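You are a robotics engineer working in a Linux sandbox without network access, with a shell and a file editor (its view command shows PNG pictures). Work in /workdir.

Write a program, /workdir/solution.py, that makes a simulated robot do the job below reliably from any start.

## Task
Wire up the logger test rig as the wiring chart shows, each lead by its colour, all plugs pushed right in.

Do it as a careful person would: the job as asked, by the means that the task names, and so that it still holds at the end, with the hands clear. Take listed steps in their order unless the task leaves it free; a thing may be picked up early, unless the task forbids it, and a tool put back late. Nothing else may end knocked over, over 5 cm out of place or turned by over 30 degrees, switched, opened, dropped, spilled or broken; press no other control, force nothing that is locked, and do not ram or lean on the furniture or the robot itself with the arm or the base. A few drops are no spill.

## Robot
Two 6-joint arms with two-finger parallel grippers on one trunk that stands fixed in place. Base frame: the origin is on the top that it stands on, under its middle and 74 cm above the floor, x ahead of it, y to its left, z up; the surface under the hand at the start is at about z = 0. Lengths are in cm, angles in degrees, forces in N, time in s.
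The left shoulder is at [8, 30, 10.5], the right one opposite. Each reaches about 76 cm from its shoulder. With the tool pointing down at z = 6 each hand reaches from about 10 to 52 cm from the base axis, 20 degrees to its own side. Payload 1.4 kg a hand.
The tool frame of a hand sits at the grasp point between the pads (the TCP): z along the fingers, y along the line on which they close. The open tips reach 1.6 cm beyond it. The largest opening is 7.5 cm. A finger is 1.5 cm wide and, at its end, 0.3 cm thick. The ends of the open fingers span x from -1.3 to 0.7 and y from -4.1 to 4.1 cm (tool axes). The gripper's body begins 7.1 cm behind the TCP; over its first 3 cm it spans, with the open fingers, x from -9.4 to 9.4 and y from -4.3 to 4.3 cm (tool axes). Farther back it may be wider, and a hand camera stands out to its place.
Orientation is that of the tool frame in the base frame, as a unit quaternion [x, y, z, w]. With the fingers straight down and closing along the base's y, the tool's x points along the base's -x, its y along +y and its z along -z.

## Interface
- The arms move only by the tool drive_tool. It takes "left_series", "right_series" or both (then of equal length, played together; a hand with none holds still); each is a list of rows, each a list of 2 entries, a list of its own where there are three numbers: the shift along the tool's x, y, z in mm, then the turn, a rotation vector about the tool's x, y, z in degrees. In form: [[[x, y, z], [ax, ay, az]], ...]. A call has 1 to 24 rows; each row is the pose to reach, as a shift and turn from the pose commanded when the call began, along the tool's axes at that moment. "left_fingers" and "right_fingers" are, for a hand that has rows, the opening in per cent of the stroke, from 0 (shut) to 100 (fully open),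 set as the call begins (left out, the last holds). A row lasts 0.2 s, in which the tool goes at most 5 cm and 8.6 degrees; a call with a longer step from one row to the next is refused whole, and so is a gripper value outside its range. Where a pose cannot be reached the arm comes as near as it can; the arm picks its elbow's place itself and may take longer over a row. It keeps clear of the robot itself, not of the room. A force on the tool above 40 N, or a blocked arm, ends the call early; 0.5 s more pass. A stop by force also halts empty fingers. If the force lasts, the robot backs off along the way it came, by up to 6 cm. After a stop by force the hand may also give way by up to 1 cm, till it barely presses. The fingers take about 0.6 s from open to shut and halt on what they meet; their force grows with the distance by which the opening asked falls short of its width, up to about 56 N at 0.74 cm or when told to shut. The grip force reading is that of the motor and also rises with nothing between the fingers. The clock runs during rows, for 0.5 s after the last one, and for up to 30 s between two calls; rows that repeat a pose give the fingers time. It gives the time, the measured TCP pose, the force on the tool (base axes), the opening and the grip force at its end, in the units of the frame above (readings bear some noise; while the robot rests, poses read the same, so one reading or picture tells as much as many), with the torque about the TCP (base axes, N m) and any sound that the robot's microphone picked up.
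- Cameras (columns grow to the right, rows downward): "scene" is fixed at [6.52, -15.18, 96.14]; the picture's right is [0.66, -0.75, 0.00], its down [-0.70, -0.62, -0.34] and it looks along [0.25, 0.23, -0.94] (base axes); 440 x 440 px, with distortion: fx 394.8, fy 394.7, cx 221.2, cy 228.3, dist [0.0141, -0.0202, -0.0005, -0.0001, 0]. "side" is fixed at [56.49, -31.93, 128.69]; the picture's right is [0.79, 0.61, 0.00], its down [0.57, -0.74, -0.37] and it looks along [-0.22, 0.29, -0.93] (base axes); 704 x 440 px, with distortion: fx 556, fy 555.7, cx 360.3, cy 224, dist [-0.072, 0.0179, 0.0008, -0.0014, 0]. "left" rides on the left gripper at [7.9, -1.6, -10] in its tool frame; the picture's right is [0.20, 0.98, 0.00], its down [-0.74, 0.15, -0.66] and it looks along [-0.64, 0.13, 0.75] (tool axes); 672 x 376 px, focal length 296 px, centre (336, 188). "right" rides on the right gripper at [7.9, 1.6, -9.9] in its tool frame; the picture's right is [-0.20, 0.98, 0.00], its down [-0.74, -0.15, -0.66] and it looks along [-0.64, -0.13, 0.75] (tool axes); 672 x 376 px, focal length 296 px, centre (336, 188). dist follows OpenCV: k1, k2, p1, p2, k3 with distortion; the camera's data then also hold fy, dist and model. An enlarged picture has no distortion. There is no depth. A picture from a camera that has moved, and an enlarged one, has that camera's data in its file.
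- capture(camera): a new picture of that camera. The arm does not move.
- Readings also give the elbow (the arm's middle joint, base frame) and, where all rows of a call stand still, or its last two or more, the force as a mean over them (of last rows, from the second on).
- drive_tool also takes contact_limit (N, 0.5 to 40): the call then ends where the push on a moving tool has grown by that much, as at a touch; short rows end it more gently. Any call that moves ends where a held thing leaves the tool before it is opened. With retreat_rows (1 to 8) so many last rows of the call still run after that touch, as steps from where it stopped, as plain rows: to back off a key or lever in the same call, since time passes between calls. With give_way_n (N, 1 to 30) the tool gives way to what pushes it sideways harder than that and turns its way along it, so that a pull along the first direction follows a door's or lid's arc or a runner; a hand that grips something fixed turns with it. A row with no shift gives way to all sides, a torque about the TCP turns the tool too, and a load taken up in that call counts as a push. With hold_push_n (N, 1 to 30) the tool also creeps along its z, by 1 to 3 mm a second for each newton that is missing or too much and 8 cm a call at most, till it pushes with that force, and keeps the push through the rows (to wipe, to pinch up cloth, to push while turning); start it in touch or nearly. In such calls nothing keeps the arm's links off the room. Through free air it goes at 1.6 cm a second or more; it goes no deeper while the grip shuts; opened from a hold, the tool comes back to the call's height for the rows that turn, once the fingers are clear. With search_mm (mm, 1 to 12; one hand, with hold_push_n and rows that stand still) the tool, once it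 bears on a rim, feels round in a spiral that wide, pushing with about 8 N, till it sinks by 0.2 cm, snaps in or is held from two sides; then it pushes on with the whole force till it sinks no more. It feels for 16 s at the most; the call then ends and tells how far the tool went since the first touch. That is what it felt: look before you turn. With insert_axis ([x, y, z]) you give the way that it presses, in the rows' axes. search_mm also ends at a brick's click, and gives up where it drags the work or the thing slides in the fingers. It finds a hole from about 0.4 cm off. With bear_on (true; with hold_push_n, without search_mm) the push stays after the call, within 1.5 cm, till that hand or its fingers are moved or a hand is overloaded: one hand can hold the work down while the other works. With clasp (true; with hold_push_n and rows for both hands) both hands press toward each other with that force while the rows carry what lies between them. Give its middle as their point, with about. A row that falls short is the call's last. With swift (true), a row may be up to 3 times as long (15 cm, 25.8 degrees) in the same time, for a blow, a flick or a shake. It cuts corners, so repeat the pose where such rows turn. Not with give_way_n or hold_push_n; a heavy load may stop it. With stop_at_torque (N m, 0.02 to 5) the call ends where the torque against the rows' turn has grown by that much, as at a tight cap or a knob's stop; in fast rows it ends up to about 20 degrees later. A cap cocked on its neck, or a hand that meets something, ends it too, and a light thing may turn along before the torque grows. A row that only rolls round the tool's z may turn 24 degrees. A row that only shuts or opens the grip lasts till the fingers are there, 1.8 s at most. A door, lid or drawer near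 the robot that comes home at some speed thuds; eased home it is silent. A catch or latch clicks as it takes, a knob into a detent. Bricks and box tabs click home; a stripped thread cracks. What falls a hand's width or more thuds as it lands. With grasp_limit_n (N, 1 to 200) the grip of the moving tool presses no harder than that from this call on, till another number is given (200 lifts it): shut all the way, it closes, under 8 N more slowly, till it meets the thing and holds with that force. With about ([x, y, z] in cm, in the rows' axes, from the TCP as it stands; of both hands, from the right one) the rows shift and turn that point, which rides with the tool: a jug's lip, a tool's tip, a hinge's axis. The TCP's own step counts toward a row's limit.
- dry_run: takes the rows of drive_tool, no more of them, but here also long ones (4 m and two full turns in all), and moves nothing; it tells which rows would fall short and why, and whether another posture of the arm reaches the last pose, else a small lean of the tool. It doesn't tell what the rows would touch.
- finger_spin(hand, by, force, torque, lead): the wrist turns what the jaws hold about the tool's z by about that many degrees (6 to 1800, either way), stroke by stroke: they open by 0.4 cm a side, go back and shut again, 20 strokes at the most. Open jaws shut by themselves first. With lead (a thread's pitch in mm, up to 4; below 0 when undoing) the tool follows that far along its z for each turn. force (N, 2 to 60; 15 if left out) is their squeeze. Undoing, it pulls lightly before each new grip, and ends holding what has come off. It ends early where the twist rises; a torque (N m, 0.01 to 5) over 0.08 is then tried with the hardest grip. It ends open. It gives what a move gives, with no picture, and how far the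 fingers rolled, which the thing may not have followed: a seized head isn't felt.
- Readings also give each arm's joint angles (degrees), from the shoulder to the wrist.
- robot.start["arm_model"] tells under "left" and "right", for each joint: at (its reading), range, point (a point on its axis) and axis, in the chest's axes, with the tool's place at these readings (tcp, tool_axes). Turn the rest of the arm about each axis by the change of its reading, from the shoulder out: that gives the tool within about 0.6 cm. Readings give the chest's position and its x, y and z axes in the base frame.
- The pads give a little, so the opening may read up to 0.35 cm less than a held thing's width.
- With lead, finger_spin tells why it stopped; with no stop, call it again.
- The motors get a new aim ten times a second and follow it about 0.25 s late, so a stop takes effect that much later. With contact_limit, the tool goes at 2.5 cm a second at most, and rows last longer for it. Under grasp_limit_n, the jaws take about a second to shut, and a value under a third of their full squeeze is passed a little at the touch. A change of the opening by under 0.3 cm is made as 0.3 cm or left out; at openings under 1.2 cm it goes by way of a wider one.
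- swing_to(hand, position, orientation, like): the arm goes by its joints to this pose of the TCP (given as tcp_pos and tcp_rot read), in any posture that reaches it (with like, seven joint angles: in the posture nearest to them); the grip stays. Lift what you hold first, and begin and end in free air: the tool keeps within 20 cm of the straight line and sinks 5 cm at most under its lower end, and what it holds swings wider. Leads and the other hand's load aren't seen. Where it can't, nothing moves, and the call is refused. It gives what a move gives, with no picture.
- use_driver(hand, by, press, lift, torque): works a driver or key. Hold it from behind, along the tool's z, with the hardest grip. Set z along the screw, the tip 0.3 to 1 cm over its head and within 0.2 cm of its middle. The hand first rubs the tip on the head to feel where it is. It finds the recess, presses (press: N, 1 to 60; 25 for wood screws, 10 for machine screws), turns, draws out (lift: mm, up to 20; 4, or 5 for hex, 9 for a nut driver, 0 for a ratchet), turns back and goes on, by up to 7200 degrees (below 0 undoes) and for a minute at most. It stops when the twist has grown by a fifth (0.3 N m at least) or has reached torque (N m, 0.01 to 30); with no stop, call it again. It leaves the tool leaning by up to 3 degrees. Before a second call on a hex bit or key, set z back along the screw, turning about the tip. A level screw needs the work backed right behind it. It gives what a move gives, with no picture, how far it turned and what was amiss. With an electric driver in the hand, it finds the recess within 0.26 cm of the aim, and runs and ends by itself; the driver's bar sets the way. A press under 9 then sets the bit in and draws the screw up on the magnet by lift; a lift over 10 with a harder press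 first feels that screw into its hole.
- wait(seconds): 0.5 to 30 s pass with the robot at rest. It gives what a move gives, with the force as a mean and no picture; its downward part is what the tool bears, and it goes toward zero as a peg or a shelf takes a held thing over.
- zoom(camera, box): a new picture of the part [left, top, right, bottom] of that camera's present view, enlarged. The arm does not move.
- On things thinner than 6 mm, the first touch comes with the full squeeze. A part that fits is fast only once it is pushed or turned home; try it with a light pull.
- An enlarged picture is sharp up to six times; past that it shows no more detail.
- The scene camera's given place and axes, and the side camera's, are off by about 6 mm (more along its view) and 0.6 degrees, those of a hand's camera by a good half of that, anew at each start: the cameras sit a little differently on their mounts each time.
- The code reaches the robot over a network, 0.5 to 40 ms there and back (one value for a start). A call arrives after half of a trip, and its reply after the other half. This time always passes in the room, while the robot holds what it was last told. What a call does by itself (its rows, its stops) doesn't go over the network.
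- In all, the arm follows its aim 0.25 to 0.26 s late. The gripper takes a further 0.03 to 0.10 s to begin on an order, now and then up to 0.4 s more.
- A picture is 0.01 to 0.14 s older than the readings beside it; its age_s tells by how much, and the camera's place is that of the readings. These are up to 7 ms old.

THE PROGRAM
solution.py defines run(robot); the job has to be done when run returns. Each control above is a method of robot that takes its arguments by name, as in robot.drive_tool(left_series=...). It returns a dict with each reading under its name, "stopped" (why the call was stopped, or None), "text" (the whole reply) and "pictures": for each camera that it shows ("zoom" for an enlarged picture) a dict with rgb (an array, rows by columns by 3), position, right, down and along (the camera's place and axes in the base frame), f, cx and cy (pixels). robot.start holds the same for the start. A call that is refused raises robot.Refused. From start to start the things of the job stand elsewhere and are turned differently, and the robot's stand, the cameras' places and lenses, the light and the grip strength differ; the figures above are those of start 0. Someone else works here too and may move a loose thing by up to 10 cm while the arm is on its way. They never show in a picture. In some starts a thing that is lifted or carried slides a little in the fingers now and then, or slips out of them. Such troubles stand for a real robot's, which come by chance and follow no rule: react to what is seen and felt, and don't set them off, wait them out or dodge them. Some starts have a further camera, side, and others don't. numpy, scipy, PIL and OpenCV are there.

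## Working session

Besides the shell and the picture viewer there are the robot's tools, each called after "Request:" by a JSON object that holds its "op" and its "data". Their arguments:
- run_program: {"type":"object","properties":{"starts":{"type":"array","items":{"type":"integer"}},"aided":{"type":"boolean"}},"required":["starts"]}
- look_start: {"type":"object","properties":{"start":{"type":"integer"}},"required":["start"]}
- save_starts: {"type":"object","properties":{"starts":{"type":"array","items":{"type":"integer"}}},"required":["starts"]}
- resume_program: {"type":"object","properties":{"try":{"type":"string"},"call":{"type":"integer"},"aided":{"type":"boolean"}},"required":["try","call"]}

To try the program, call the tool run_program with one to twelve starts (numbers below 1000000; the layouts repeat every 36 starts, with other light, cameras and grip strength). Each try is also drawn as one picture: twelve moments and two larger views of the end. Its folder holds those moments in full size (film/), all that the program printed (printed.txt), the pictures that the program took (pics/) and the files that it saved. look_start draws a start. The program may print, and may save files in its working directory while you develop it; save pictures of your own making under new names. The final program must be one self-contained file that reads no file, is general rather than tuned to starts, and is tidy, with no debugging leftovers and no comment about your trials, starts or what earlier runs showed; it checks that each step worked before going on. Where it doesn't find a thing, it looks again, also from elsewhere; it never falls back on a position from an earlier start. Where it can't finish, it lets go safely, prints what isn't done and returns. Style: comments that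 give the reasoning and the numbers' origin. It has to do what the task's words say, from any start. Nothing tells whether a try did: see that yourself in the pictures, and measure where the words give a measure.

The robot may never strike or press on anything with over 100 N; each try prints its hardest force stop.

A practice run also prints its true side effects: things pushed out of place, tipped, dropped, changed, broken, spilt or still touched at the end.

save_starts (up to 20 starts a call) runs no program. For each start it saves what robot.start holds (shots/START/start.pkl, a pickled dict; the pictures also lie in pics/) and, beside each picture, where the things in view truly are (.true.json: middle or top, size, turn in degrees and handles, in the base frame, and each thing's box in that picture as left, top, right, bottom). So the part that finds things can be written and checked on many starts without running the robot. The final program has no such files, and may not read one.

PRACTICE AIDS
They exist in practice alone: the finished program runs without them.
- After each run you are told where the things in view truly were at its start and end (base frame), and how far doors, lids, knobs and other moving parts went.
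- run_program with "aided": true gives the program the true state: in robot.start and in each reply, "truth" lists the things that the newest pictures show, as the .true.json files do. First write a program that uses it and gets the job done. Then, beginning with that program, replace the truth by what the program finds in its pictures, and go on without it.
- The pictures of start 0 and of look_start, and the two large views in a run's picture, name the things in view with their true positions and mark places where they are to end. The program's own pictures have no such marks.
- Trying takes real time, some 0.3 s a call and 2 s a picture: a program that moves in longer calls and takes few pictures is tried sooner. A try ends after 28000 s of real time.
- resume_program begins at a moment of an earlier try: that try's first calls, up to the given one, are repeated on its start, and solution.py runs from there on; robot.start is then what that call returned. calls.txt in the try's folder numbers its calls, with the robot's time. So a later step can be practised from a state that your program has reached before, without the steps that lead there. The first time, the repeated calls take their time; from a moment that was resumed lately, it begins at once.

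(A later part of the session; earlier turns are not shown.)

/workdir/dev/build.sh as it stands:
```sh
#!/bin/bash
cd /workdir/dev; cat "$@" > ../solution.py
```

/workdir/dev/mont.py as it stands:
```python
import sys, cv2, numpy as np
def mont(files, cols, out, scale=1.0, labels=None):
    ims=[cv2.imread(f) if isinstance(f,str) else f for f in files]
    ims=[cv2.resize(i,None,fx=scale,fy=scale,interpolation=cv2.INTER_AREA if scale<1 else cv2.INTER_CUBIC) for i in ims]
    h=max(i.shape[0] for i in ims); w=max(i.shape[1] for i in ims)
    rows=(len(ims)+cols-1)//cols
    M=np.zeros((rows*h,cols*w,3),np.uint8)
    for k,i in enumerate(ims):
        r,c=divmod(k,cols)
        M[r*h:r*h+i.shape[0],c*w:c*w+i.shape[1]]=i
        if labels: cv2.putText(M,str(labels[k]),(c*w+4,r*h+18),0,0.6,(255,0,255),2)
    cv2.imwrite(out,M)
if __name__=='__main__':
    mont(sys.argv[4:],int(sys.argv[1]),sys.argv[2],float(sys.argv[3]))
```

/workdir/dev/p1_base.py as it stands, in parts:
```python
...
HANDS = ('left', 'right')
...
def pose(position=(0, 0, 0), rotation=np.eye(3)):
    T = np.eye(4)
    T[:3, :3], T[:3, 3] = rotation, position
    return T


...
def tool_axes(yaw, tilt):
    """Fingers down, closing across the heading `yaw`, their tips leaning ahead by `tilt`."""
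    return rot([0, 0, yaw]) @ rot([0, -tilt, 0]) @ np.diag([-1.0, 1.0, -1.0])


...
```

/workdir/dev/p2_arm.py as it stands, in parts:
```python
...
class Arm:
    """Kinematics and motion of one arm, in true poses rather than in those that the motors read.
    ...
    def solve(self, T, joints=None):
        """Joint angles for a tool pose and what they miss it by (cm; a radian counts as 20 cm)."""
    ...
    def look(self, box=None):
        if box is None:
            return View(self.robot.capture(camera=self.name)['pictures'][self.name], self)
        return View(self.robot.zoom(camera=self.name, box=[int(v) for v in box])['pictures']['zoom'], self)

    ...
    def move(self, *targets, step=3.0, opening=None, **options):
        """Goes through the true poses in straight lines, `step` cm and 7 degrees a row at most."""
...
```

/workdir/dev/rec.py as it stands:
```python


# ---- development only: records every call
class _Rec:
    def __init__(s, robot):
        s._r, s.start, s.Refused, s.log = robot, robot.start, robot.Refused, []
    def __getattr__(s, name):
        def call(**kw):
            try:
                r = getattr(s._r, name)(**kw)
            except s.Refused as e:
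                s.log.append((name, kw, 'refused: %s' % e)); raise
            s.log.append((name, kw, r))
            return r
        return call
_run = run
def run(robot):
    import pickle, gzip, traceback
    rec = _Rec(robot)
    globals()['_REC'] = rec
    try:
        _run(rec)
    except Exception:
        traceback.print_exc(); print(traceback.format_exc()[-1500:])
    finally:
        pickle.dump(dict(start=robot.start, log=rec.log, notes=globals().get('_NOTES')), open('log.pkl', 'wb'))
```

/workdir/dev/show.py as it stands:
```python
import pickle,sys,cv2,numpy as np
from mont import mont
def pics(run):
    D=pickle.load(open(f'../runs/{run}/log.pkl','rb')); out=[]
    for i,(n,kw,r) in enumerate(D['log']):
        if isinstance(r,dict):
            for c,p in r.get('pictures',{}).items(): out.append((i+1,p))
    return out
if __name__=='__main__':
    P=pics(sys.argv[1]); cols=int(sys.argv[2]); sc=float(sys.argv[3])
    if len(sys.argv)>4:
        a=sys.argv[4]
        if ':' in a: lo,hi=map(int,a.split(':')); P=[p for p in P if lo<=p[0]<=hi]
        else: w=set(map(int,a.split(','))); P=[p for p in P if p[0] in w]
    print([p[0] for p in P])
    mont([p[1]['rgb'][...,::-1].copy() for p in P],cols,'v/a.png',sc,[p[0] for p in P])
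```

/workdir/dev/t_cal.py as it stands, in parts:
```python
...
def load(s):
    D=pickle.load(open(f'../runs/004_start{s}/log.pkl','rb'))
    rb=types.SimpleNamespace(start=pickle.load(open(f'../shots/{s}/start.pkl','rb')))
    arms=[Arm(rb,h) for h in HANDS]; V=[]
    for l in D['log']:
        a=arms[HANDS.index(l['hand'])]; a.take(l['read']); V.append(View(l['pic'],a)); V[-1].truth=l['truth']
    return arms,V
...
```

Request:
{"op": "run_program", "data": {"starts": [0,12]}}

```text
start 0: the program ran to its end; ended at 134 s after 100 calls; force stops 0; side effects: none; picture: runs/006_start0/film.png
truly, at the start (base frame, cm): red patch lead middle [26.1, 23.4, 0.3]; red patch plug middle [36.5, 24.6, 0.6], turned -95.0 degrees; red patch plug middle [36.2, 20.6, 0.6], turned -95.0 degrees; black patch lead middle [29.1, 7.3, 0.3]; black patch plug middle [39.5, 8.0, 0.6], turned -98.0 degrees; black patch plug middle [39.3, 4.0, 0.6], turned -99.0 degrees; blue patch lead middle [29.3, 32.4, 0.3]; blue patch plug middle [39.7, 34.4, 0.6], turned -90.0 degrees; blue patch plug middle [39.7, 30.4, 0.6], turned -90.0 degrees; yellow patch lead middle [26.5, 15.0, 0.3]; yellow patch plug middle [37.2, 16.4, 0.6], turned -87.0 degrees; yellow patch plug middle [36.3, 12.9, 0.6], turned -92.0 degrees; green patch lead middle [26.7, -19.4, 0.3]; green patch plug middle [37.2, -20.2, 0.6], turned -105.0 degrees; green patch plug middle [36.1, -24.1, 0.6], turned -105.0 degrees; orange patch lead middle [25.7, -3.8, 0.3]
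truly, at the end (base frame, cm): red patch lead middle [26.1, 23.4, 0.3]; red patch plug middle [36.5, 24.6, 0.6], turned -95.0 degrees; red patch plug middle [36.2, 20.6, 0.6], turned -95.0 degrees; black patch lead middle [29.1, 7.3, 0.3]; black patch plug middle [39.5, 8.0, 0.6], turned -98.0 degrees; black patch plug middle [39.3, 4.0, 0.6], turned -99.0 degrees; blue patch lead middle [29.3, 32.4, 0.3]; blue patch plug middle [39.7, 34.4, 0.6], turned -90.0 degrees; blue patch plug middle [39.7, 30.4, 0.6], turned -90.0 degrees; yellow patch lead middle [26.5, 15.0, 0.3]; yellow patch plug middle [37.2, 16.4, 0.6], turned -87.0 degrees; yellow patch plug middle [36.3, 12.9, 0.6], turned -92.0 degrees; green patch lead middle [26.7, -19.4, 0.3]; green patch plug middle [37.2, -20.2, 0.6], turned -105.0 degrees; green patch plug middle [36.1, -24.1, 0.6], turned -105.0 degrees; orange patch lead middle [25.7, -3.8, 0.3]
3 [43.28 10.03  4.72] [ 0.23  0.93 -0.41] [-6.44, 0.44, 1.04]
6 [43.34 10.01  4.75] [ 0.23  0.93 -0.41] [-10.32, 0.85, 1.97]
9 [43.41 10.03  4.79] [ 0.26  0.68 -0.52] [-13.58, 1.03, 2.37]
12 [43.46 10.02  4.8 ] [ 0.23  0.57 -0.41] [-16.79, 1.41, 0.67]
15 [43.53 10.01  4.82] [ 0.06  0.45 -0.22] [-18.5, 1.53, 0.98]
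18 [43.6  10.04  4.83] [ 0.14  0.45 -0.08] [-22.35, 0.92, 0.79]
12 [43.46 10.01  4.79] [ 0.23  0.57 -0.41] [-15.47, 0.57, 1.66]
6 [43.34 10.04  4.76] [ 0.26  0.93 -0.52] [-8.68, 0.53, 1.66]
0 [43.21 10.07  4.72] [ 0.43  1.29 -0.72] [-4.33, 0.86, 1.15]
3 [43.14 -3.46  4.92] [ 0.28  0.09 -0.16] [-4.76, 0.13, 1.4]
6 [43.23 -3.48  4.9 ] [ 0.28 -0.02 -0.16] [-8.26, 0.94, 1.8]
9 [43.32 -3.43  4.94] [ 0.28 -0.27 -0.16] [-11.89, 1.79, 0.53]
12 [43.39 -3.45  4.96] [ 0.25 -0.27 -0.05] [-16.01, 2.45, -0.57]
15 [43.46 -3.42  4.95] [ 0.25 -0.38 -0.05] [-16.0, -0.3, 2.16]
18 [43.56 -3.42  4.96] [ 0.25 -0.6  -0.05] [-20.26, 1.45, 0.93]
12 [43.4  -3.44  4.94] [ 0.2  -0.38 -0.3 ] [-12.39, -0.83, 1.35]
6 [43.26 -3.44  4.92] [ 0.4  -0.16 -0.61] [-8.52, 1.61, 0.25]
0 [43.07 -3.46  4.9 ] [ 0.51  0.2  -0.58] [-2.44, 1.19, 0.44]

start 12: the program ran to its end; ended at 134 s after 100 calls; force stops 0; side effects: none; picture: runs/006_start12/film.png
truly, at the start (base frame, cm): red patch lead middle [23.9, 32.5, 0.4]; red patch plug middle [34.4, 33.8, 0.6], turned -92.0 degrees; red patch plug middle [33.9, 29.8, 0.6], turned -95.0 degrees; black patch lead middle [29.0, 14.0, 0.3]; black patch plug middle [39.4, 15.7, 0.6], turned -92.0 degrees; black patch plug middle [39.3, 11.7, 0.6], turned -92.0 degrees; blue patch lead middle [27.2, 44.7, 0.3]; blue patch plug middle [37.5, 46.9, 0.6], turned -89.0 degrees; blue patch plug middle [37.5, 42.9, 0.6], turned -89.0 degrees; yellow patch lead middle [27.3, 26.3, 0.4]; yellow patch plug middle [37.3, 24.1, 0.6], turned -112.0 degrees; yellow patch plug middle [36.2, 20.2, 0.6], turned -113.0 degrees; green patch lead middle [23.6, -10.2, 0.3]; green patch plug middle [33.9, -7.8, 0.6], turned -88.0 degrees; green patch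 plug middle [34.0, -11.8, 0.6], turned -88.0 degrees; orange patch lead middle [28.9, 6.6, 0.3]
truly, at the end (base frame, cm): red patch lead middle [23.9, 32.5, 0.4]; red patch plug middle [34.4, 33.8, 0.6], turned -92.0 degrees; red patch plug middle [33.9, 29.8, 0.6], turned -95.0 degrees; black patch lead middle [29.0, 14.0, 0.3]; black patch plug middle [39.4, 15.7, 0.6], turned -92.0 degrees; black patch plug middle [39.3, 11.7, 0.6], turned -92.0 degrees; blue patch lead middle [27.2, 44.7, 0.3]; blue patch plug middle [37.5, 46.9, 0.6], turned -89.0 degrees; blue patch plug middle [37.5, 42.9, 0.6], turned -89.0 degrees; yellow patch lead middle [27.3, 26.3, 0.4]; yellow patch plug middle [37.3, 24.1, 0.6], turned -112.0 degrees; yellow patch plug middle [36.2, 20.2, 0.6], turned -113.0 degrees; green patch lead middle [23.6, -10.2, 0.3]; green patch plug middle [33.9, -7.8, 0.6], turned -88.0 degrees; green patch plug middle [34.0, -11.8, 0.6], turned -88.0 degrees; orange patch lead middle [28.9, 6.6, 0.3]
3 [41.96 21.46  4.93] [-0.39 -1.8   0.13] [-3.91, -0.25, 0.21]
6 [42.03 21.43  4.98] [-0.42 -1.94  0.24] [-7.37, 0.52, -0.59]
9 [42.1  21.46  5.02] [-0.39 -2.16  0.13] [-10.07, 0.15, 0.72]
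12 [42.15 21.47  5.06] [-0.33 -2.27 -0.09] [-13.45, 0.88, 0.09]
15 [42.22 21.5   5.09] [-0.19 -2.41 -0.17] [-16.93, 1.11, -0.92]
18 [42.27 21.49  5.13] [-0.19 -2.63 -0.17] [-18.06, 0.23, -0.54]
12 [42.15 21.5   5.05] [-0.05 -2.3  -0.25] [-13.38, 0.23, -0.38]
6 [42.03 21.51  4.99] [-0.05 -2.05 -0.25] [-6.22, -0.2, 0.76]
0 [41.42 21.52  4.75] [ 0.03 -0.49 -0.11] [0.09, -0.13, 0.16]
3 [41.89  8.07  4.76] [-0.17 -0.85  0.19] [-4.97, 1.14, -0.05]
6 [42.    8.12  4.81] [-0.06 -1.1   0.22] [-7.6, 0.74, 0.96]
9 [42.08  8.13  4.83] [-0.06 -1.21  0.22] [-9.65, 0.86, 0.41]
12 [42.14  8.17  4.88] [ 0.08 -1.43  0.14] [-12.28, 0.54, 0.44]
15 [42.22  8.19  4.89] [ 0.05 -1.47  0.25] [-16.94, 1.69, -1.01]
18 [42.29  8.25  4.93] [ 0.19 -1.69  0.17] [-18.78, 1.37, -0.14]
12 [42.16  8.2   4.87] [ 0.25 -1.43 -0.05] [-11.79, 0.28, 0.08]
6 [42.02  8.16  4.82] [ 0.31 -1.1  -0.27] [-6.14, 1.12, -1.01]
0 [41.64  8.11  4.72] [ 0.11 -0.27  0.03] [0.27, -0.18, 0.11]
```

```bash
cd /workdir/dev; cat > t_fric.py <<'E'
from t_cal import *
for s in (0,12):
    D=pickle.load(open(f'../runs/006_start{s}/log.pkl','rb')); a=Arm(types.SimpleNamespace(start=D['start']),'left')
    prev=None; rows=[]
    for n in D['notes']:
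        qa=a.solve(n['aim'],n['joints'])[0]; qm=a.solve(n['read'],n['joints'])[0]
        if prev is not None and n['tag'] in('rand','creep'): rows.append(np.r_[qa-prev[0],qm-prev[1],qa-qm,qm-n['joints']])
        prev=qa,qm
    R=np.array(rows)
    if s==0:
        for r in R[:16]: print(r[:6],r[6:12],r[12:18])
    print('fk vs joints',R[:,18:].mean(0),R[:,18:].std(0))
    for j in range(6):
        up=R[:,6+j]>0.15; dn=R[:,6+j]<-0.15; up[23:33]=False; up[-10:]=False; dn[23:33]=False; dn[-10:]=False
        print(j,'up lag %.2f+-%.2f  down %.2f+-%.2f'%(R[up,12+j].mean(),R[up,12+j].std(),R[dn,12+j].mean(),R[dn,12+j].std()),up.sum(),dn.sum())
E
python3 t_fric.py
```

```text
[-0.08 -0.48  0.26  0.28  0.1   0.04] [-0.06 -0.06 -0.    0.05 -0.03 -0.06] [-0.21 -0.46 -0.24  0.55 -0.28 -0.18]
[ 0.11 -0.07  0.18 -0.07  0.08  0.05] [-0.   -0.01 -0.02  0.02 -0.   -0.  ] [-0.1  -0.53 -0.04  0.46 -0.2  -0.13]
[ 3.07  0.67 -0.1   0.9   2.03  2.97] [ 2.53 -0.02 -0.01  0.96  1.07  2.52] [ 0.44  0.16 -0.14  0.4   0.77  0.33]
[ 1.58 -0.72  0.85  0.27  0.56  1.6 ] [ 1.7  -0.13  0.55  0.11  0.74  1.48] [ 0.32 -0.42  0.16  0.56  0.59  0.45]
[ 0.04  0.67 -0.68  0.18  0.17  0.05] [ 0.1   0.05 -0.04  0.43  0.52  0.28] [ 0.26  0.2  -0.49  0.32  0.24  0.22]
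[ 0.89  0.39 -0.2  -2.68  1.14 -1.64] [ 0.98  0.26 -0.28 -1.77  1.01 -0.93] [ 0.17  0.33 -0.41 -0.59  0.37 -0.5 ]
[ 0.43  0.33 -0.31  0.08  0.14  0.25] [ 0.14  0.28 -0.31 -0.18 -0.13 -0.1 ] [ 0.46  0.38 -0.41 -0.33  0.64 -0.14]
[-0.25 -0.03 -0.05  0.03 -0.23 -0.23] [ 0.04  0.07 -0.11  0.12  0.14  0.14] [ 0.17  0.28 -0.35 -0.42  0.26 -0.51]
[-2.35  1.   -2.75  1.17 -0.82 -1.65] [-2.2   0.9  -2.8   0.57 -0.56 -2.14] [ 0.01  0.38 -0.31  0.18 -0.   -0.02]
[-0.31 -0.04  0.75 -0.89 -0.49 -0.26] [-0.13  0.18 -0.03 -0.09 -0.2   0.04] [-0.16  0.16  0.47 -0.62 -0.29 -0.33]
[-0.16  0.13  0.21 -0.26 -0.12 -0.15] [-0.21  0.01  0.29 -0.49 -0.11 -0.09] [-0.12  0.28  0.38 -0.39 -0.3  -0.39]
[-0.74 -4.06  4.68  0.14 -0.17 -1.93] [-0.73 -3.25  4.82 -0.38 -0.32 -2.02] [-0.13 -0.53  0.24  0.13 -0.14 -0.3 ]
[ 0.36 -0.39  0.02 -0.06  0.26 -0.14] [ 0.2  -0.42  0.12 -0.07  0.1  -0.12] [ 0.03 -0.5   0.14  0.14  0.02 -0.33]
[-0.2   0.15 -0.02 -0.13 -0.09 -0.13] [-0.13  0.07 -0.06  0.1  -0.12 -0.08] [-0.05 -0.42  0.19 -0.09  0.05 -0.37]
[-1.84  4.45 -4.09  0.39 -2.78 -1.2 ] [-1.65  3.59 -3.37  0.28 -2.3  -1.27] [-0.24  0.45 -0.53  0.03 -0.42 -0.31]
[ 0.14  0.1   0.93 -1.09  0.34  0.28] [-0.01  0.13  0.1  -0.5   0.03  0.07] [-0.09  0.42  0.3  -0.56 -0.11 -0.09]
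fk vs joints [-0.01  0.03 -0.02 -0.01  0.01 -0.01] [0.04 0.06 0.09 0.08 0.05 0.06]
0 up lag 0.16+-0.13  down -0.13+-0.11 14 9
1 up lag 0.40+-0.21  down -0.43+-0.35 16 9
2 up lag 0.32+-0.23  down -0.38+-0.22 16 12
3 up lag 0.21+-0.37  down -0.37+-0.27 10 23
4 up lag 0.35+-0.26  down -0.26+-0.15 14 9
5 up lag 0.24+-0.17  down -0.26+-0.14 15 10
fk vs joints [-0.01 -0.06  0.09 -0.02 -0.01 -0.02] [0.05 0.05 0.07 0.07 0.06 0.05]
0 up lag 0.17+-0.12  down -0.17+-0.16 13 11
1 up lag 0.42+-0.15  down -0.46+-0.13 12 10
2 up lag 0.23+-0.31  down -0.58+-0.20 17 9
3 up lag 0.37+-0.20  down -0.29+-0.27 12 19
4 up lag 0.32+-0.25  down -0.10+-0.27 12 10
5 up lag 0.17+-0.20  down -0.27+-0.13 11 16
```

```bash
cd /workdir/dev
cat > x3.py <<'E'


def run(robot):
    arms=[Arm(robot,h) for h in HANDS]
    for a in arms:
        a.move(pose([24,a.side*16,7],tool_axes(0,5)))
        for w in (7.5,3.0,1.2):
            a.move(a.tool,opening=w); a.move(a.tool)
            a.look([210,100,462,242])
E
./build.sh p1_base.py p2_arm.py p3_rig.py x3.py rec.py
python3 - <<'E'
import pickle,numpy as np,cv2
from mont import mont
ims=[]
for h in('left','right'):
    A=np.array([pickle.load(open(f'../shots/{i}/start.pkl','rb'))['pictures'][h]['rgb'] for i in range(36)])
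    ims.append(np.median(A,0).astype(np.uint8)[...,::-1][100:300,180:492].copy())
mont(ims,2,'v/b.png',3)
E
```

```text
(no output)
```

Request:
{"op": "run_program", "data": {"starts": [1,2], "aided": true}}

```text
start 1: the program ran to its end; ended at 17 s after 20 calls; force stops 0; side effects: none; picture: runs/007_start1/film.png
truly, at the start (base frame, cm): red patch lead middle [19.5, 20.0, 0.3]; red patch plug middle [29.9, 19.1, 0.6], turned -106.0 degrees; red patch plug middle [28.8, 15.3, 0.6], turned -106.0 degrees; black patch lead middle [22.6, 1.3, 0.4]; black patch plug middle [33.1, 2.1, 0.6], turned -92.0 degrees; black patch plug middle [32.7, -1.8, 0.6], turned -98.0 degrees; blue patch lead middle [23.7, 30.2, 0.3]; blue patch plug middle [34.2, 29.3, 0.6], turned -106.0 degrees; blue patch plug middle [33.1, 25.5, 0.6], turned -106.0 degrees; yellow patch lead middle [19.3, 6.0, 0.4]; yellow patch plug middle [28.8, 10.5, 0.6], turned -74.0 degrees; yellow patch plug middle [29.7, 6.6, 0.6], turned -79.0 degrees; green patch lead middle [22.3, -33.7, 0.3]; green patch plug middle [30.1, -27.0, 0.6], turned -54.0 degrees; green patch plug middle [32.4, -30.2, 0.6], turned -54.0 degrees; orange patch lead middle [19.9, -9.8, 0.3]
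truly, at the end (base frame, cm): red patch lead middle [19.5, 20.0, 0.3]; red patch plug middle [29.9, 19.1, 0.6], turned -106.0 degrees; red patch plug middle [28.8, 15.3, 0.6], turned -106.0 degrees; black patch lead middle [22.6, 1.3, 0.4]; black patch plug middle [33.1, 2.1, 0.6], turned -92.0 degrees; black patch plug middle [32.7, -1.8, 0.6], turned -98.0 degrees; blue patch lead middle [23.7, 30.2, 0.3]; blue patch plug middle [34.2, 29.3, 0.6], turned -106.0 degrees; blue patch plug middle [33.1, 25.5, 0.6], turned -106.0 degrees; yellow patch lead middle [19.3, 6.0, 0.4]; yellow patch plug middle [28.8, 10.5, 0.6], turned -74.0 degrees; yellow patch plug middle [29.7, 6.6, 0.6], turned -79.0 degrees; green patch lead middle [22.3, -33.7, 0.3]; green patch plug middle [30.1, -27.0, 0.6], turned -54.0 degrees; green patch plug middle [32.4, -30.2, 0.6], turned -54.0 degrees; orange patch lead middle [19.9, -9.8, 0.3]

start 2: the program ran to its end; ended at 16 s after 20 calls; force stops 0; side effects: none; picture: runs/007_start2/film.png
truly, at the start (base frame, cm): red patch lead middle [21.3, 16.9, 0.3]; red patch plug middle [31.8, 17.4, 0.6], turned -97.0 degrees; red patch plug middle [31.4, 14.6, 0.6], turned -94.0 degrees; black patch lead middle [19.2, 0.7, 0.3]; black patch plug middle [29.5, 2.8, 0.6], turned -90.0 degrees; black patch plug middle [29.6, -1.2, 0.6], turned -90.0 degrees; blue patch lead middle [20.0, 20.8, 0.3]; blue patch plug middle [28.9, 26.4, 0.6], turned -67.0 degrees; blue patch plug middle [30.4, 22.7, 0.6], turned -68.0 degrees; yellow patch lead middle [22.1, 8.5, 0.3]; yellow patch plug middle [32.2, 10.4, 0.6], turned -91.0 degrees; yellow patch plug middle [32.6, 6.5, 0.6], turned -93.0 degrees; green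 patch lead middle [21.7, -29.6, 1.1]; green patch plug middle [31.5, -25.6, 0.6], turned -70.0 degrees; green patch plug middle [31.8, -29.0, 0.6], turned -82.0 degrees; orange patch lead middle [20.3, -10.8, 0.3]
truly, at the end (base frame, cm): red patch lead middle [21.3, 16.9, 0.3]; red patch plug middle [31.8, 17.4, 0.6], turned -97.0 degrees; red patch plug middle [31.4, 14.6, 0.6], turned -94.0 degrees; black patch lead middle [19.2, 0.7, 0.3]; black patch plug middle [29.5, 2.8, 0.6], turned -90.0 degrees; black patch plug middle [29.6, -1.2, 0.6], turned -90.0 degrees; blue patch lead middle [20.0, 20.8, 0.3]; blue patch plug middle [28.9, 26.4, 0.6], turned -67.0 degrees; blue patch plug middle [30.4, 22.7, 0.6], turned -68.0 degrees; yellow patch lead middle [22.1, 8.5, 0.3]; yellow patch plug middle [32.2, 10.4, 0.6], turned -91.0 degrees; yellow patch plug middle [32.6, 6.5, 0.6], turned -93.0 degrees; green patch lead middle [21.7, -29.6, 1.1]; green patch plug middle [31.5, -25.6, 0.6], turned -70.0 degrees; green patch plug middle [31.8, -29.0, 0.6], turned -82.0 degrees; orange patch lead middle [20.3, -10.8, 0.3]
```

```bash
cd /workdir/dev; python3 show.py 007_start1 3 1.0
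```

```text
[4, 7, 10, 14, 17, 20]
```

View /workdir/dev/v/a.png

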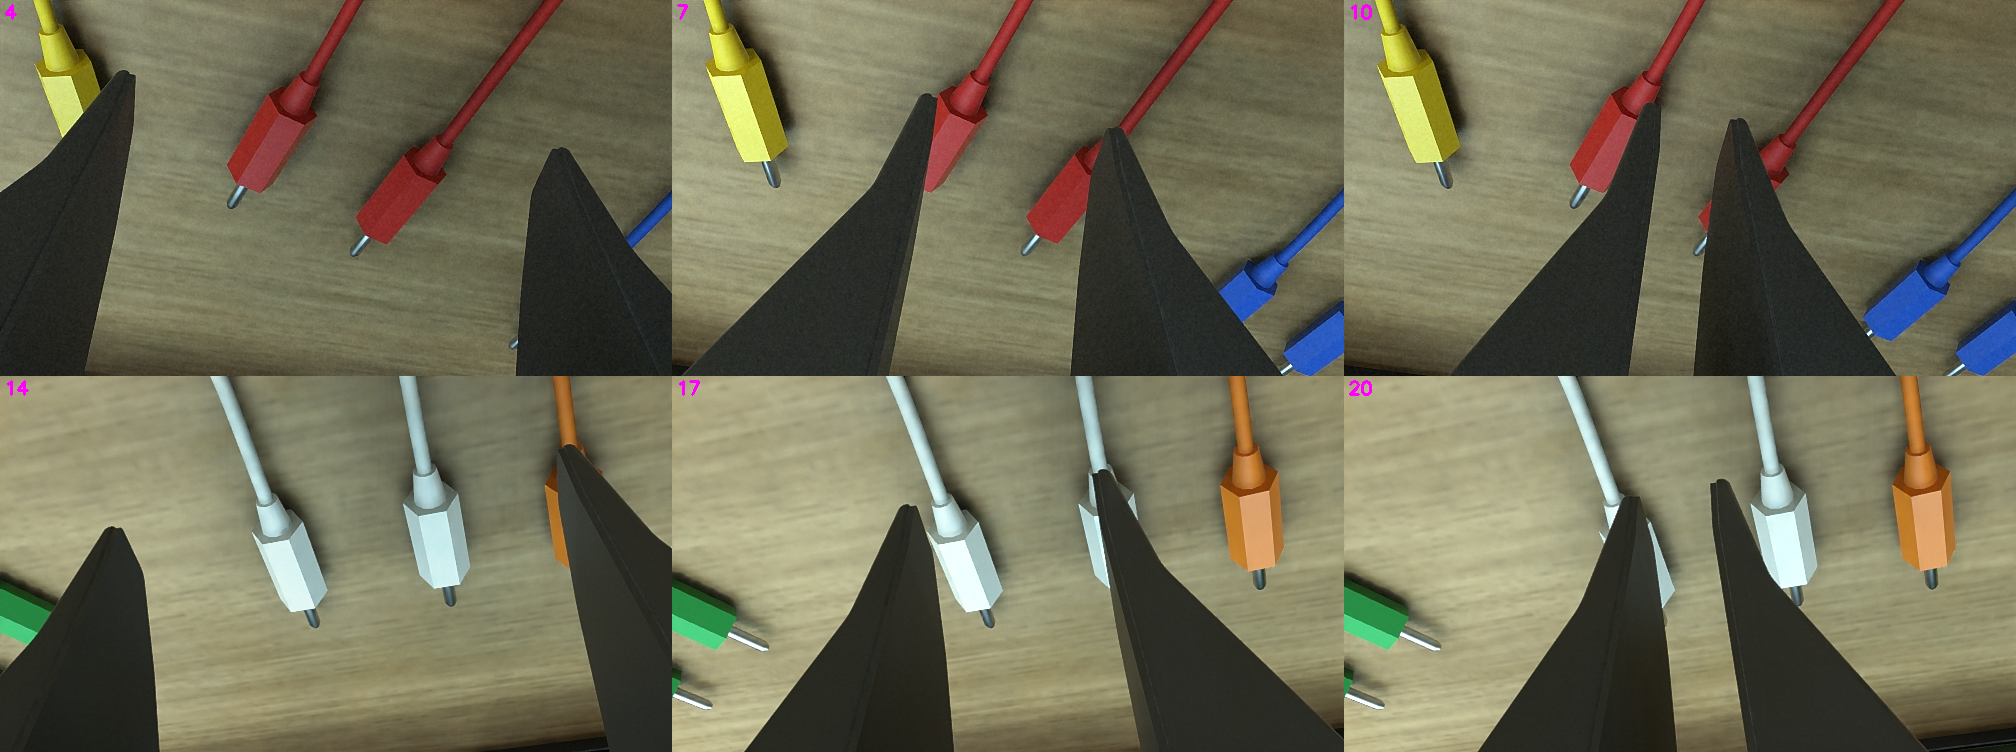

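```bash
cd /workdir; ls; ls dev runs; cat dev/build.sh; wc -l dev/*.py
```

```text
dev
pics
runs
shots
solution.py
start0
dev:
build.sh
cal0.pkl
cal12.pkl
cal5.pkl
errmodel.py
errmodel2.py
errmodel_g.py
geo.py
kin.py
mont.py
ortho.py
p1_base.py
p2_arm.py
p3_rig.py
plane0.pkl
plane12.pkl
plane5.pkl
rec.py
sfm.py
sfm0.pkl
sfm0b.pkl
sfm12.pkl
sfm12b.pkl
sfm5.pkl
sfm5b.pkl
show.py
sift_ba.py
t_cal.py
t_dims.py
t_dims2.py
t_fric.py
t_geo.py
tab.py
trueposes.pkl
v
x1.py
x2.py
x3.py

runs:
003_start0
004_start0
004_start12
004_start5
005_start0
006_start0
006_start12
007_start1
007_start2
#!/bin/bash
cd /workdir/dev; cat "$@" > ../solution.py
   42 dev/errmodel.py
   28 dev/errmodel2.py
   14 dev/errmodel_g.py
   20 dev/geo.py
   46 dev/kin.py
   14 dev/mont.py
   38 dev/ortho.py
  110 dev/p1_base.py
  122 dev/p2_arm.py
  201 dev/p3_rig.py
   26 dev/rec.py
   21 dev/sfm.py
   16 dev/show.py
   80 dev/sift_ba.py
   26 dev/t_cal.py
   31 dev/t_dims.py
   66 dev/t_dims2.py
   15 dev/t_fric.py
   17 dev/t_geo.py
   14 dev/tab.py
   37 dev/x1.py
   32 dev/x2.py
    9 dev/x3.py
 1025 total
```

```bash
cd /workdir/dev; cat p1_base.py p2_arm.py
```

```text
import itertools

import cv2
import numpy as np
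from scipy import ndimage
from scipy.spatial.transform import Rotation

# ---------------------------------------------------------------------------------------------
# The things of the job. Lengths are in cm; the sizes were measured in hand-camera pictures.
# ---------------------------------------------------------------------------------------------

# Rig frame: x into the sockets, y to the left along the row, z up from the bench, with its origin
# under the logger's middle socket. Sockets are 3.4 apart within a unit and 5.8 across units.
SOCKETS = {
    'SUPPLY PWR': 28.6, 'SUPPLY GND': 25.2, 'SENSOR SDA': 19.4, 'SENSOR SCL': 16.0,
    'LOGGER PWR': 10.2, 'LOGGER GND': 6.8, 'LOGGER SDA': 3.4, 'LOGGER SCL': 0.0,
    'LOGGER TX': -3.4, 'LOGGER RX': -6.8, 'LOGGER PPS': -10.2,
    'RECEIVER TX': -16.0, 'RECEIVER RX': -19.4, 'RECEIVER PPS': -22.8}
SOCKET_Z = 4.6
SCREWS_Y = (21.3, 14.1, 12.1, -12.1, -14.1, -24.7)   # lower corners of the three dark fronts
SCREW_Z = 1.4
LANDMARKS = np.array([[0, y, SOCKET_Z] for y in SOCKETS.values()] + [[-0.025, y, SCREW_Z] for y in SCREWS_Y])

# The wiring chart that stands behind the rig, line by line.
CHART = {
    'red': ('SUPPLY PWR', 'LOGGER PWR'),
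    'black': ('SUPPLY GND', 'LOGGER GND'),
    'blue': ('SENSOR SDA', 'LOGGER SDA'),
    'yellow': ('SENSOR SCL', 'LOGGER SCL'),
    'green': ('LOGGER TX', 'RECEIVER RX'),
    'orange': ('LOGGER RX', 'RECEIVER TX'),
    'white': ('LOGGER PPS', 'RECEIVER PPS')}

HANDS = ('left', 'right')


# ---------------------------------------------------------------------------------------------
# Geometry. Poses are 4 x 4 matrices.
# ---------------------------------------------------------------------------------------------

def rot(vector):
    """Rotation matrix of a rotation vector in degrees."""
    return cv2.Rodrigues(np.radians(np.asarray(vector, float)))[0]


def rotvec(matrix):
    return Rotation.from_matrix(matrix).as_rotvec(degrees=True)


def pose(position=(0, 0, 0), rotation=np.eye(3)):
    T = np.eye(4)
    T[:3, :3], T[:3, 3] = rotation, position
    return T


def inv(T):
    return pose(-T[:3, :3].T @ T[:3, 3], T[:3, :3].T)


def apply(T, points):
    return np.asarray(points, float) @ T[:3, :3].T + T[:3, 3]


def shifted(T, by):
    return pose(T[:3, 3] + by, T[:3, :3])


def heading(T):
    """Direction of a frame's x axis seen from above, in degrees."""
    return np.degrees(np.arctan2(T[1, 0], T[0, 0]))


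def wrap(angle):
    return (angle + 180) % 360 - 180


def tool_axes(yaw, tilt):
    """Fingers down, closing across the heading `yaw`, their tips leaning ahead by `tilt`."""
    return rot([0, 0, yaw]) @ rot([0, -tilt, 0]) @ np.diag([-1.0, 1.0, -1.0])


class View:
    """One hand-camera picture, with the arm's state and the best estimate of where it was taken."""

    def __init__(self, picture, arm):
        self.rgb = np.ascontiguousarray(picture['rgb'])
        self.arm, self.joints, self.opening = arm, arm.joints, arm.opening
        self.f = picture['f']
        # The given centre counts from the picture's corner, arrays count from its first pixel's middle.
        self.centre = np.array([picture['cx'], picture['cy']]) - 0.5
        axes = np.stack([picture['right'], picture['down'], picture['along']], axis=1)
        self.read = pose(picture['position'], Rotation.from_matrix(axes).as_matrix())
        self.T = arm.true_camera(self)

    def project(self, points, T=None):
        local = apply(inv(self.T if T is None else T), points)
        return local[..., :2] / np.maximum(local[..., 2:], 0.5) * self.f + self.centre

    def inside(self, pixels, margin=0):
        size = np.array(self.rgb.shape[1::-1])
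        return ((pixels >= margin) & (pixels <= size - 1 - margin)).all(axis=-1)

    def flatten(self, image, origin, across, down, size):
        """The picture as it would look printed on the plane origin + column * across + row * down."""
        K = np.array([[self.f, 0, self.centre[0]], [0, self.f, self.centre[1]], [0, 0, 1]])
        H = K @ self.T[:3, :3].T @ np.stack([across, down, origin - self.T[:3, 3]], axis=1)
        flat = cv2.warpPerspective(image, H, size, flags=cv2.INTER_LINEAR | cv2.WARP_INVERSE_MAP)
        columns, rows = np.meshgrid(np.arange(size[0]), np.arange(size[1]))
        flat[H[2, 0] * columns + H[2, 1] * rows + H[2, 2] < 1] = 0      # behind the camera
        return flat


# ---------------------------------------------------------------------------------------------
# The arms
# ---------------------------------------------------------------------------------------------

class Arm:
    """Kinematics and motion of one arm, in true poses rather than in those that the motors read.

    The two differ by a constant offset in each joint, a little sag under gravity and the way the
    camera sits on its mount; `errors` holds these and is fitted by Calibration.
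    """
    JOINTS = [0, 1, 3, 4, 5, 6]     # the readings list seven joints, of which the third is fixed
    # errors: joint offsets (degrees), camera turn (degrees) and shift (cm), sag of joints 2 and 3
    # (degrees per N m). The spreads follow the robot's data sheet.
    ERRORS_USUAL = np.r_[np.zeros(12), 0.04, 0.07]
    ERRORS_SPREAD = np.r_[np.full(6, 2.0), np.full(3, 0.3), np.full(3, 0.2), 0.02, 0.03]

    def __init__(self, robot, name):
        self.robot, self.name = robot, name
        self.side = 1 if name == 'left' else -1
        model, chest = robot.start['arm_model'][name], np.array(robot.start['chest position'])
        self.zero = np.array(model['at'])[self.JOINTS]
        self.limits = np.array(model['range'])[self.JOINTS]
        self.points = np.array(model['point'])[self.JOINTS] + chest
        axes = np.array(model['axis'])[self.JOINTS]
        self.axes = axes / np.linalg.norm(axes, axis=1, keepdims=True)
        tool = Rotation.from_matrix(np.array(model['tool_axes']).T).as_matrix()
        self.tool_at_zero = pose(np.array(model['tcp']) + chest, tool)
        self.errors = self.ERRORS_USUAL.copy()
        self.take(robot.start)
        self.mount = inv(self.read) @ View(robot.start['pictures'][name], self).read

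    def take(self, reply):
        name = self.name
        self.reply = reply
        self.read = pose(reply[name + '_tcp_pos'], Rotation.from_quat(reply[name + '_tcp_rot']).as_matrix())
        self.joints = np.array(reply[name + '_joint angles'])[self.JOINTS]
        self.opening = reply[name + '_width']
        self.force = np.array(reply[name + '_force'])

    def chain(self, joints):
        """The tool's pose, and each joint's axis and a point on it."""
        T, axes, points = np.eye(4), [], []
        for axis, point, angle in zip(self.axes, self.points, joints - self.zero):
            axes.append(T[:3, :3] @ axis)
            points.append(T[:3, :3] @ point + T[:3, 3])
            R = rot(axis * angle)
            T = T @ pose(point - R @ point, R)
        return T @ self.tool_at_zero, np.array(axes), np.array(points)

    def solve(self, T, joints=None):
        """Joint angles for a tool pose and what they miss it by (cm; a radian counts as 20 cm)."""
        joints = (self.zero if joints is None else joints).copy()
        for _ in range(40):
            now, axes, points = self.chain(joints)
            miss = np.r_[T[:3, 3] - now[:3, 3], 20 * np.radians(rotvec(T[:3, :3] @ now[:3, :3].T))]
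            if np.linalg.norm(miss) < 0.005:
                break
            J = np.hstack([np.cross(axes, now[:3, 3] - points), 20 * axes]).T
            step = np.degrees(np.linalg.solve(J.T @ J + 0.5 * np.eye(6), J.T @ miss))
            moved = np.clip(joints + step * min(1, 25 / np.abs(step).max()), *self.limits.T)
            if np.abs(moved - joints).max() < 0.005:
                break
            joints = moved
        return joints, np.linalg.norm(miss)

    def correction(self, joints, errors=None):
        """The motion that takes the hand from where it is read to where it is."""
        errors = self.errors if errors is None else errors
        read, axes, points = self.chain(joints)
        # Rough masses (kg) of upper arm, forearm and hand; only their ratio matters, the sag is fitted.
        loads = [((points[1] + points[2]) / 2, 1.2), ((points[2] + points[3]) / 2, 1.0), (points[4], 1.55)]
        offsets = errors[:6].copy()
        for joint in (1, 2):
            lever = sum(mass * (middle - points[joint]) for middle, mass in loads[joint - 1:]) / 100
            offsets[joint] += errors[11 + joint] * 9.81 * (axes[joint, 1] * lever[0] - axes[joint, 0] * lever[1])
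        return self.chain(joints + offsets)[0] @ inv(read)

    def true_camera(self, view, errors=None):
        errors = self.errors if errors is None else errors
        return self.correction(view.joints, errors) @ view.read @ pose(errors[9:12], rot(errors[6:9]))

    @property
    def tool(self):
        return self.correction(self.joints) @ self.read

    def to_read(self, T):
        """What the readings will say when the tool truly is at T, the joint angles and the miss."""
        joints = self.joints
        for _ in range(2):
            aim = inv(self.correction(joints)) @ T
            joints, miss = self.solve(aim, joints)
        return inv(self.correction(joints)) @ T, joints, miss

    def look(self, box=None):
        if box is None:
            return View(self.robot.capture(camera=self.name)['pictures'][self.name], self)
        return View(self.robot.zoom(camera=self.name, box=[int(v) for v in box])['pictures']['zoom'], self)

    def drive(self, rows, opening=None, **options):
        if opening is not None:
            options[self.name + '_fingers'] = float(np.clip(opening / 7.5 * 100, 0, 100))
        self.take(self.robot.drive_tool(**{self.name + '_series': rows}, **options))
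        return self.reply['stopped']

    def move(self, *targets, step=3.0, opening=None, **options):
        """Goes through the true poses in straight lines, `step` cm and 7 degrees a row at most."""
        path = [self.read]
        for target in targets:
            start, end = path[-1], self.to_read(target)[0]
            shift, turn = end[:3, 3] - start[:3, 3], rotvec(end[:3, :3] @ start[:3, :3].T)
            count = int(max(np.linalg.norm(shift) / step, np.linalg.norm(turn) / 7)) + 1
            path += [pose(start[:3, 3] + shift * k / count, rot(turn * k / count) @ start[:3, :3])
                     for k in range(1, count + 1)]
        path.append(path[-1])
        for first in range(0, len(path) - 1, 24):       # 24 rows fit in a call
            local = [inv(path[first]) @ T for T in path[first + 1:first + 25]]
            rows = [[(10 * T[:3, 3]).tolist(), rotvec(T[:3, :3]).tolist()] for T in local]
            if self.drive(rows, opening, **options):
                return False
        return True
```

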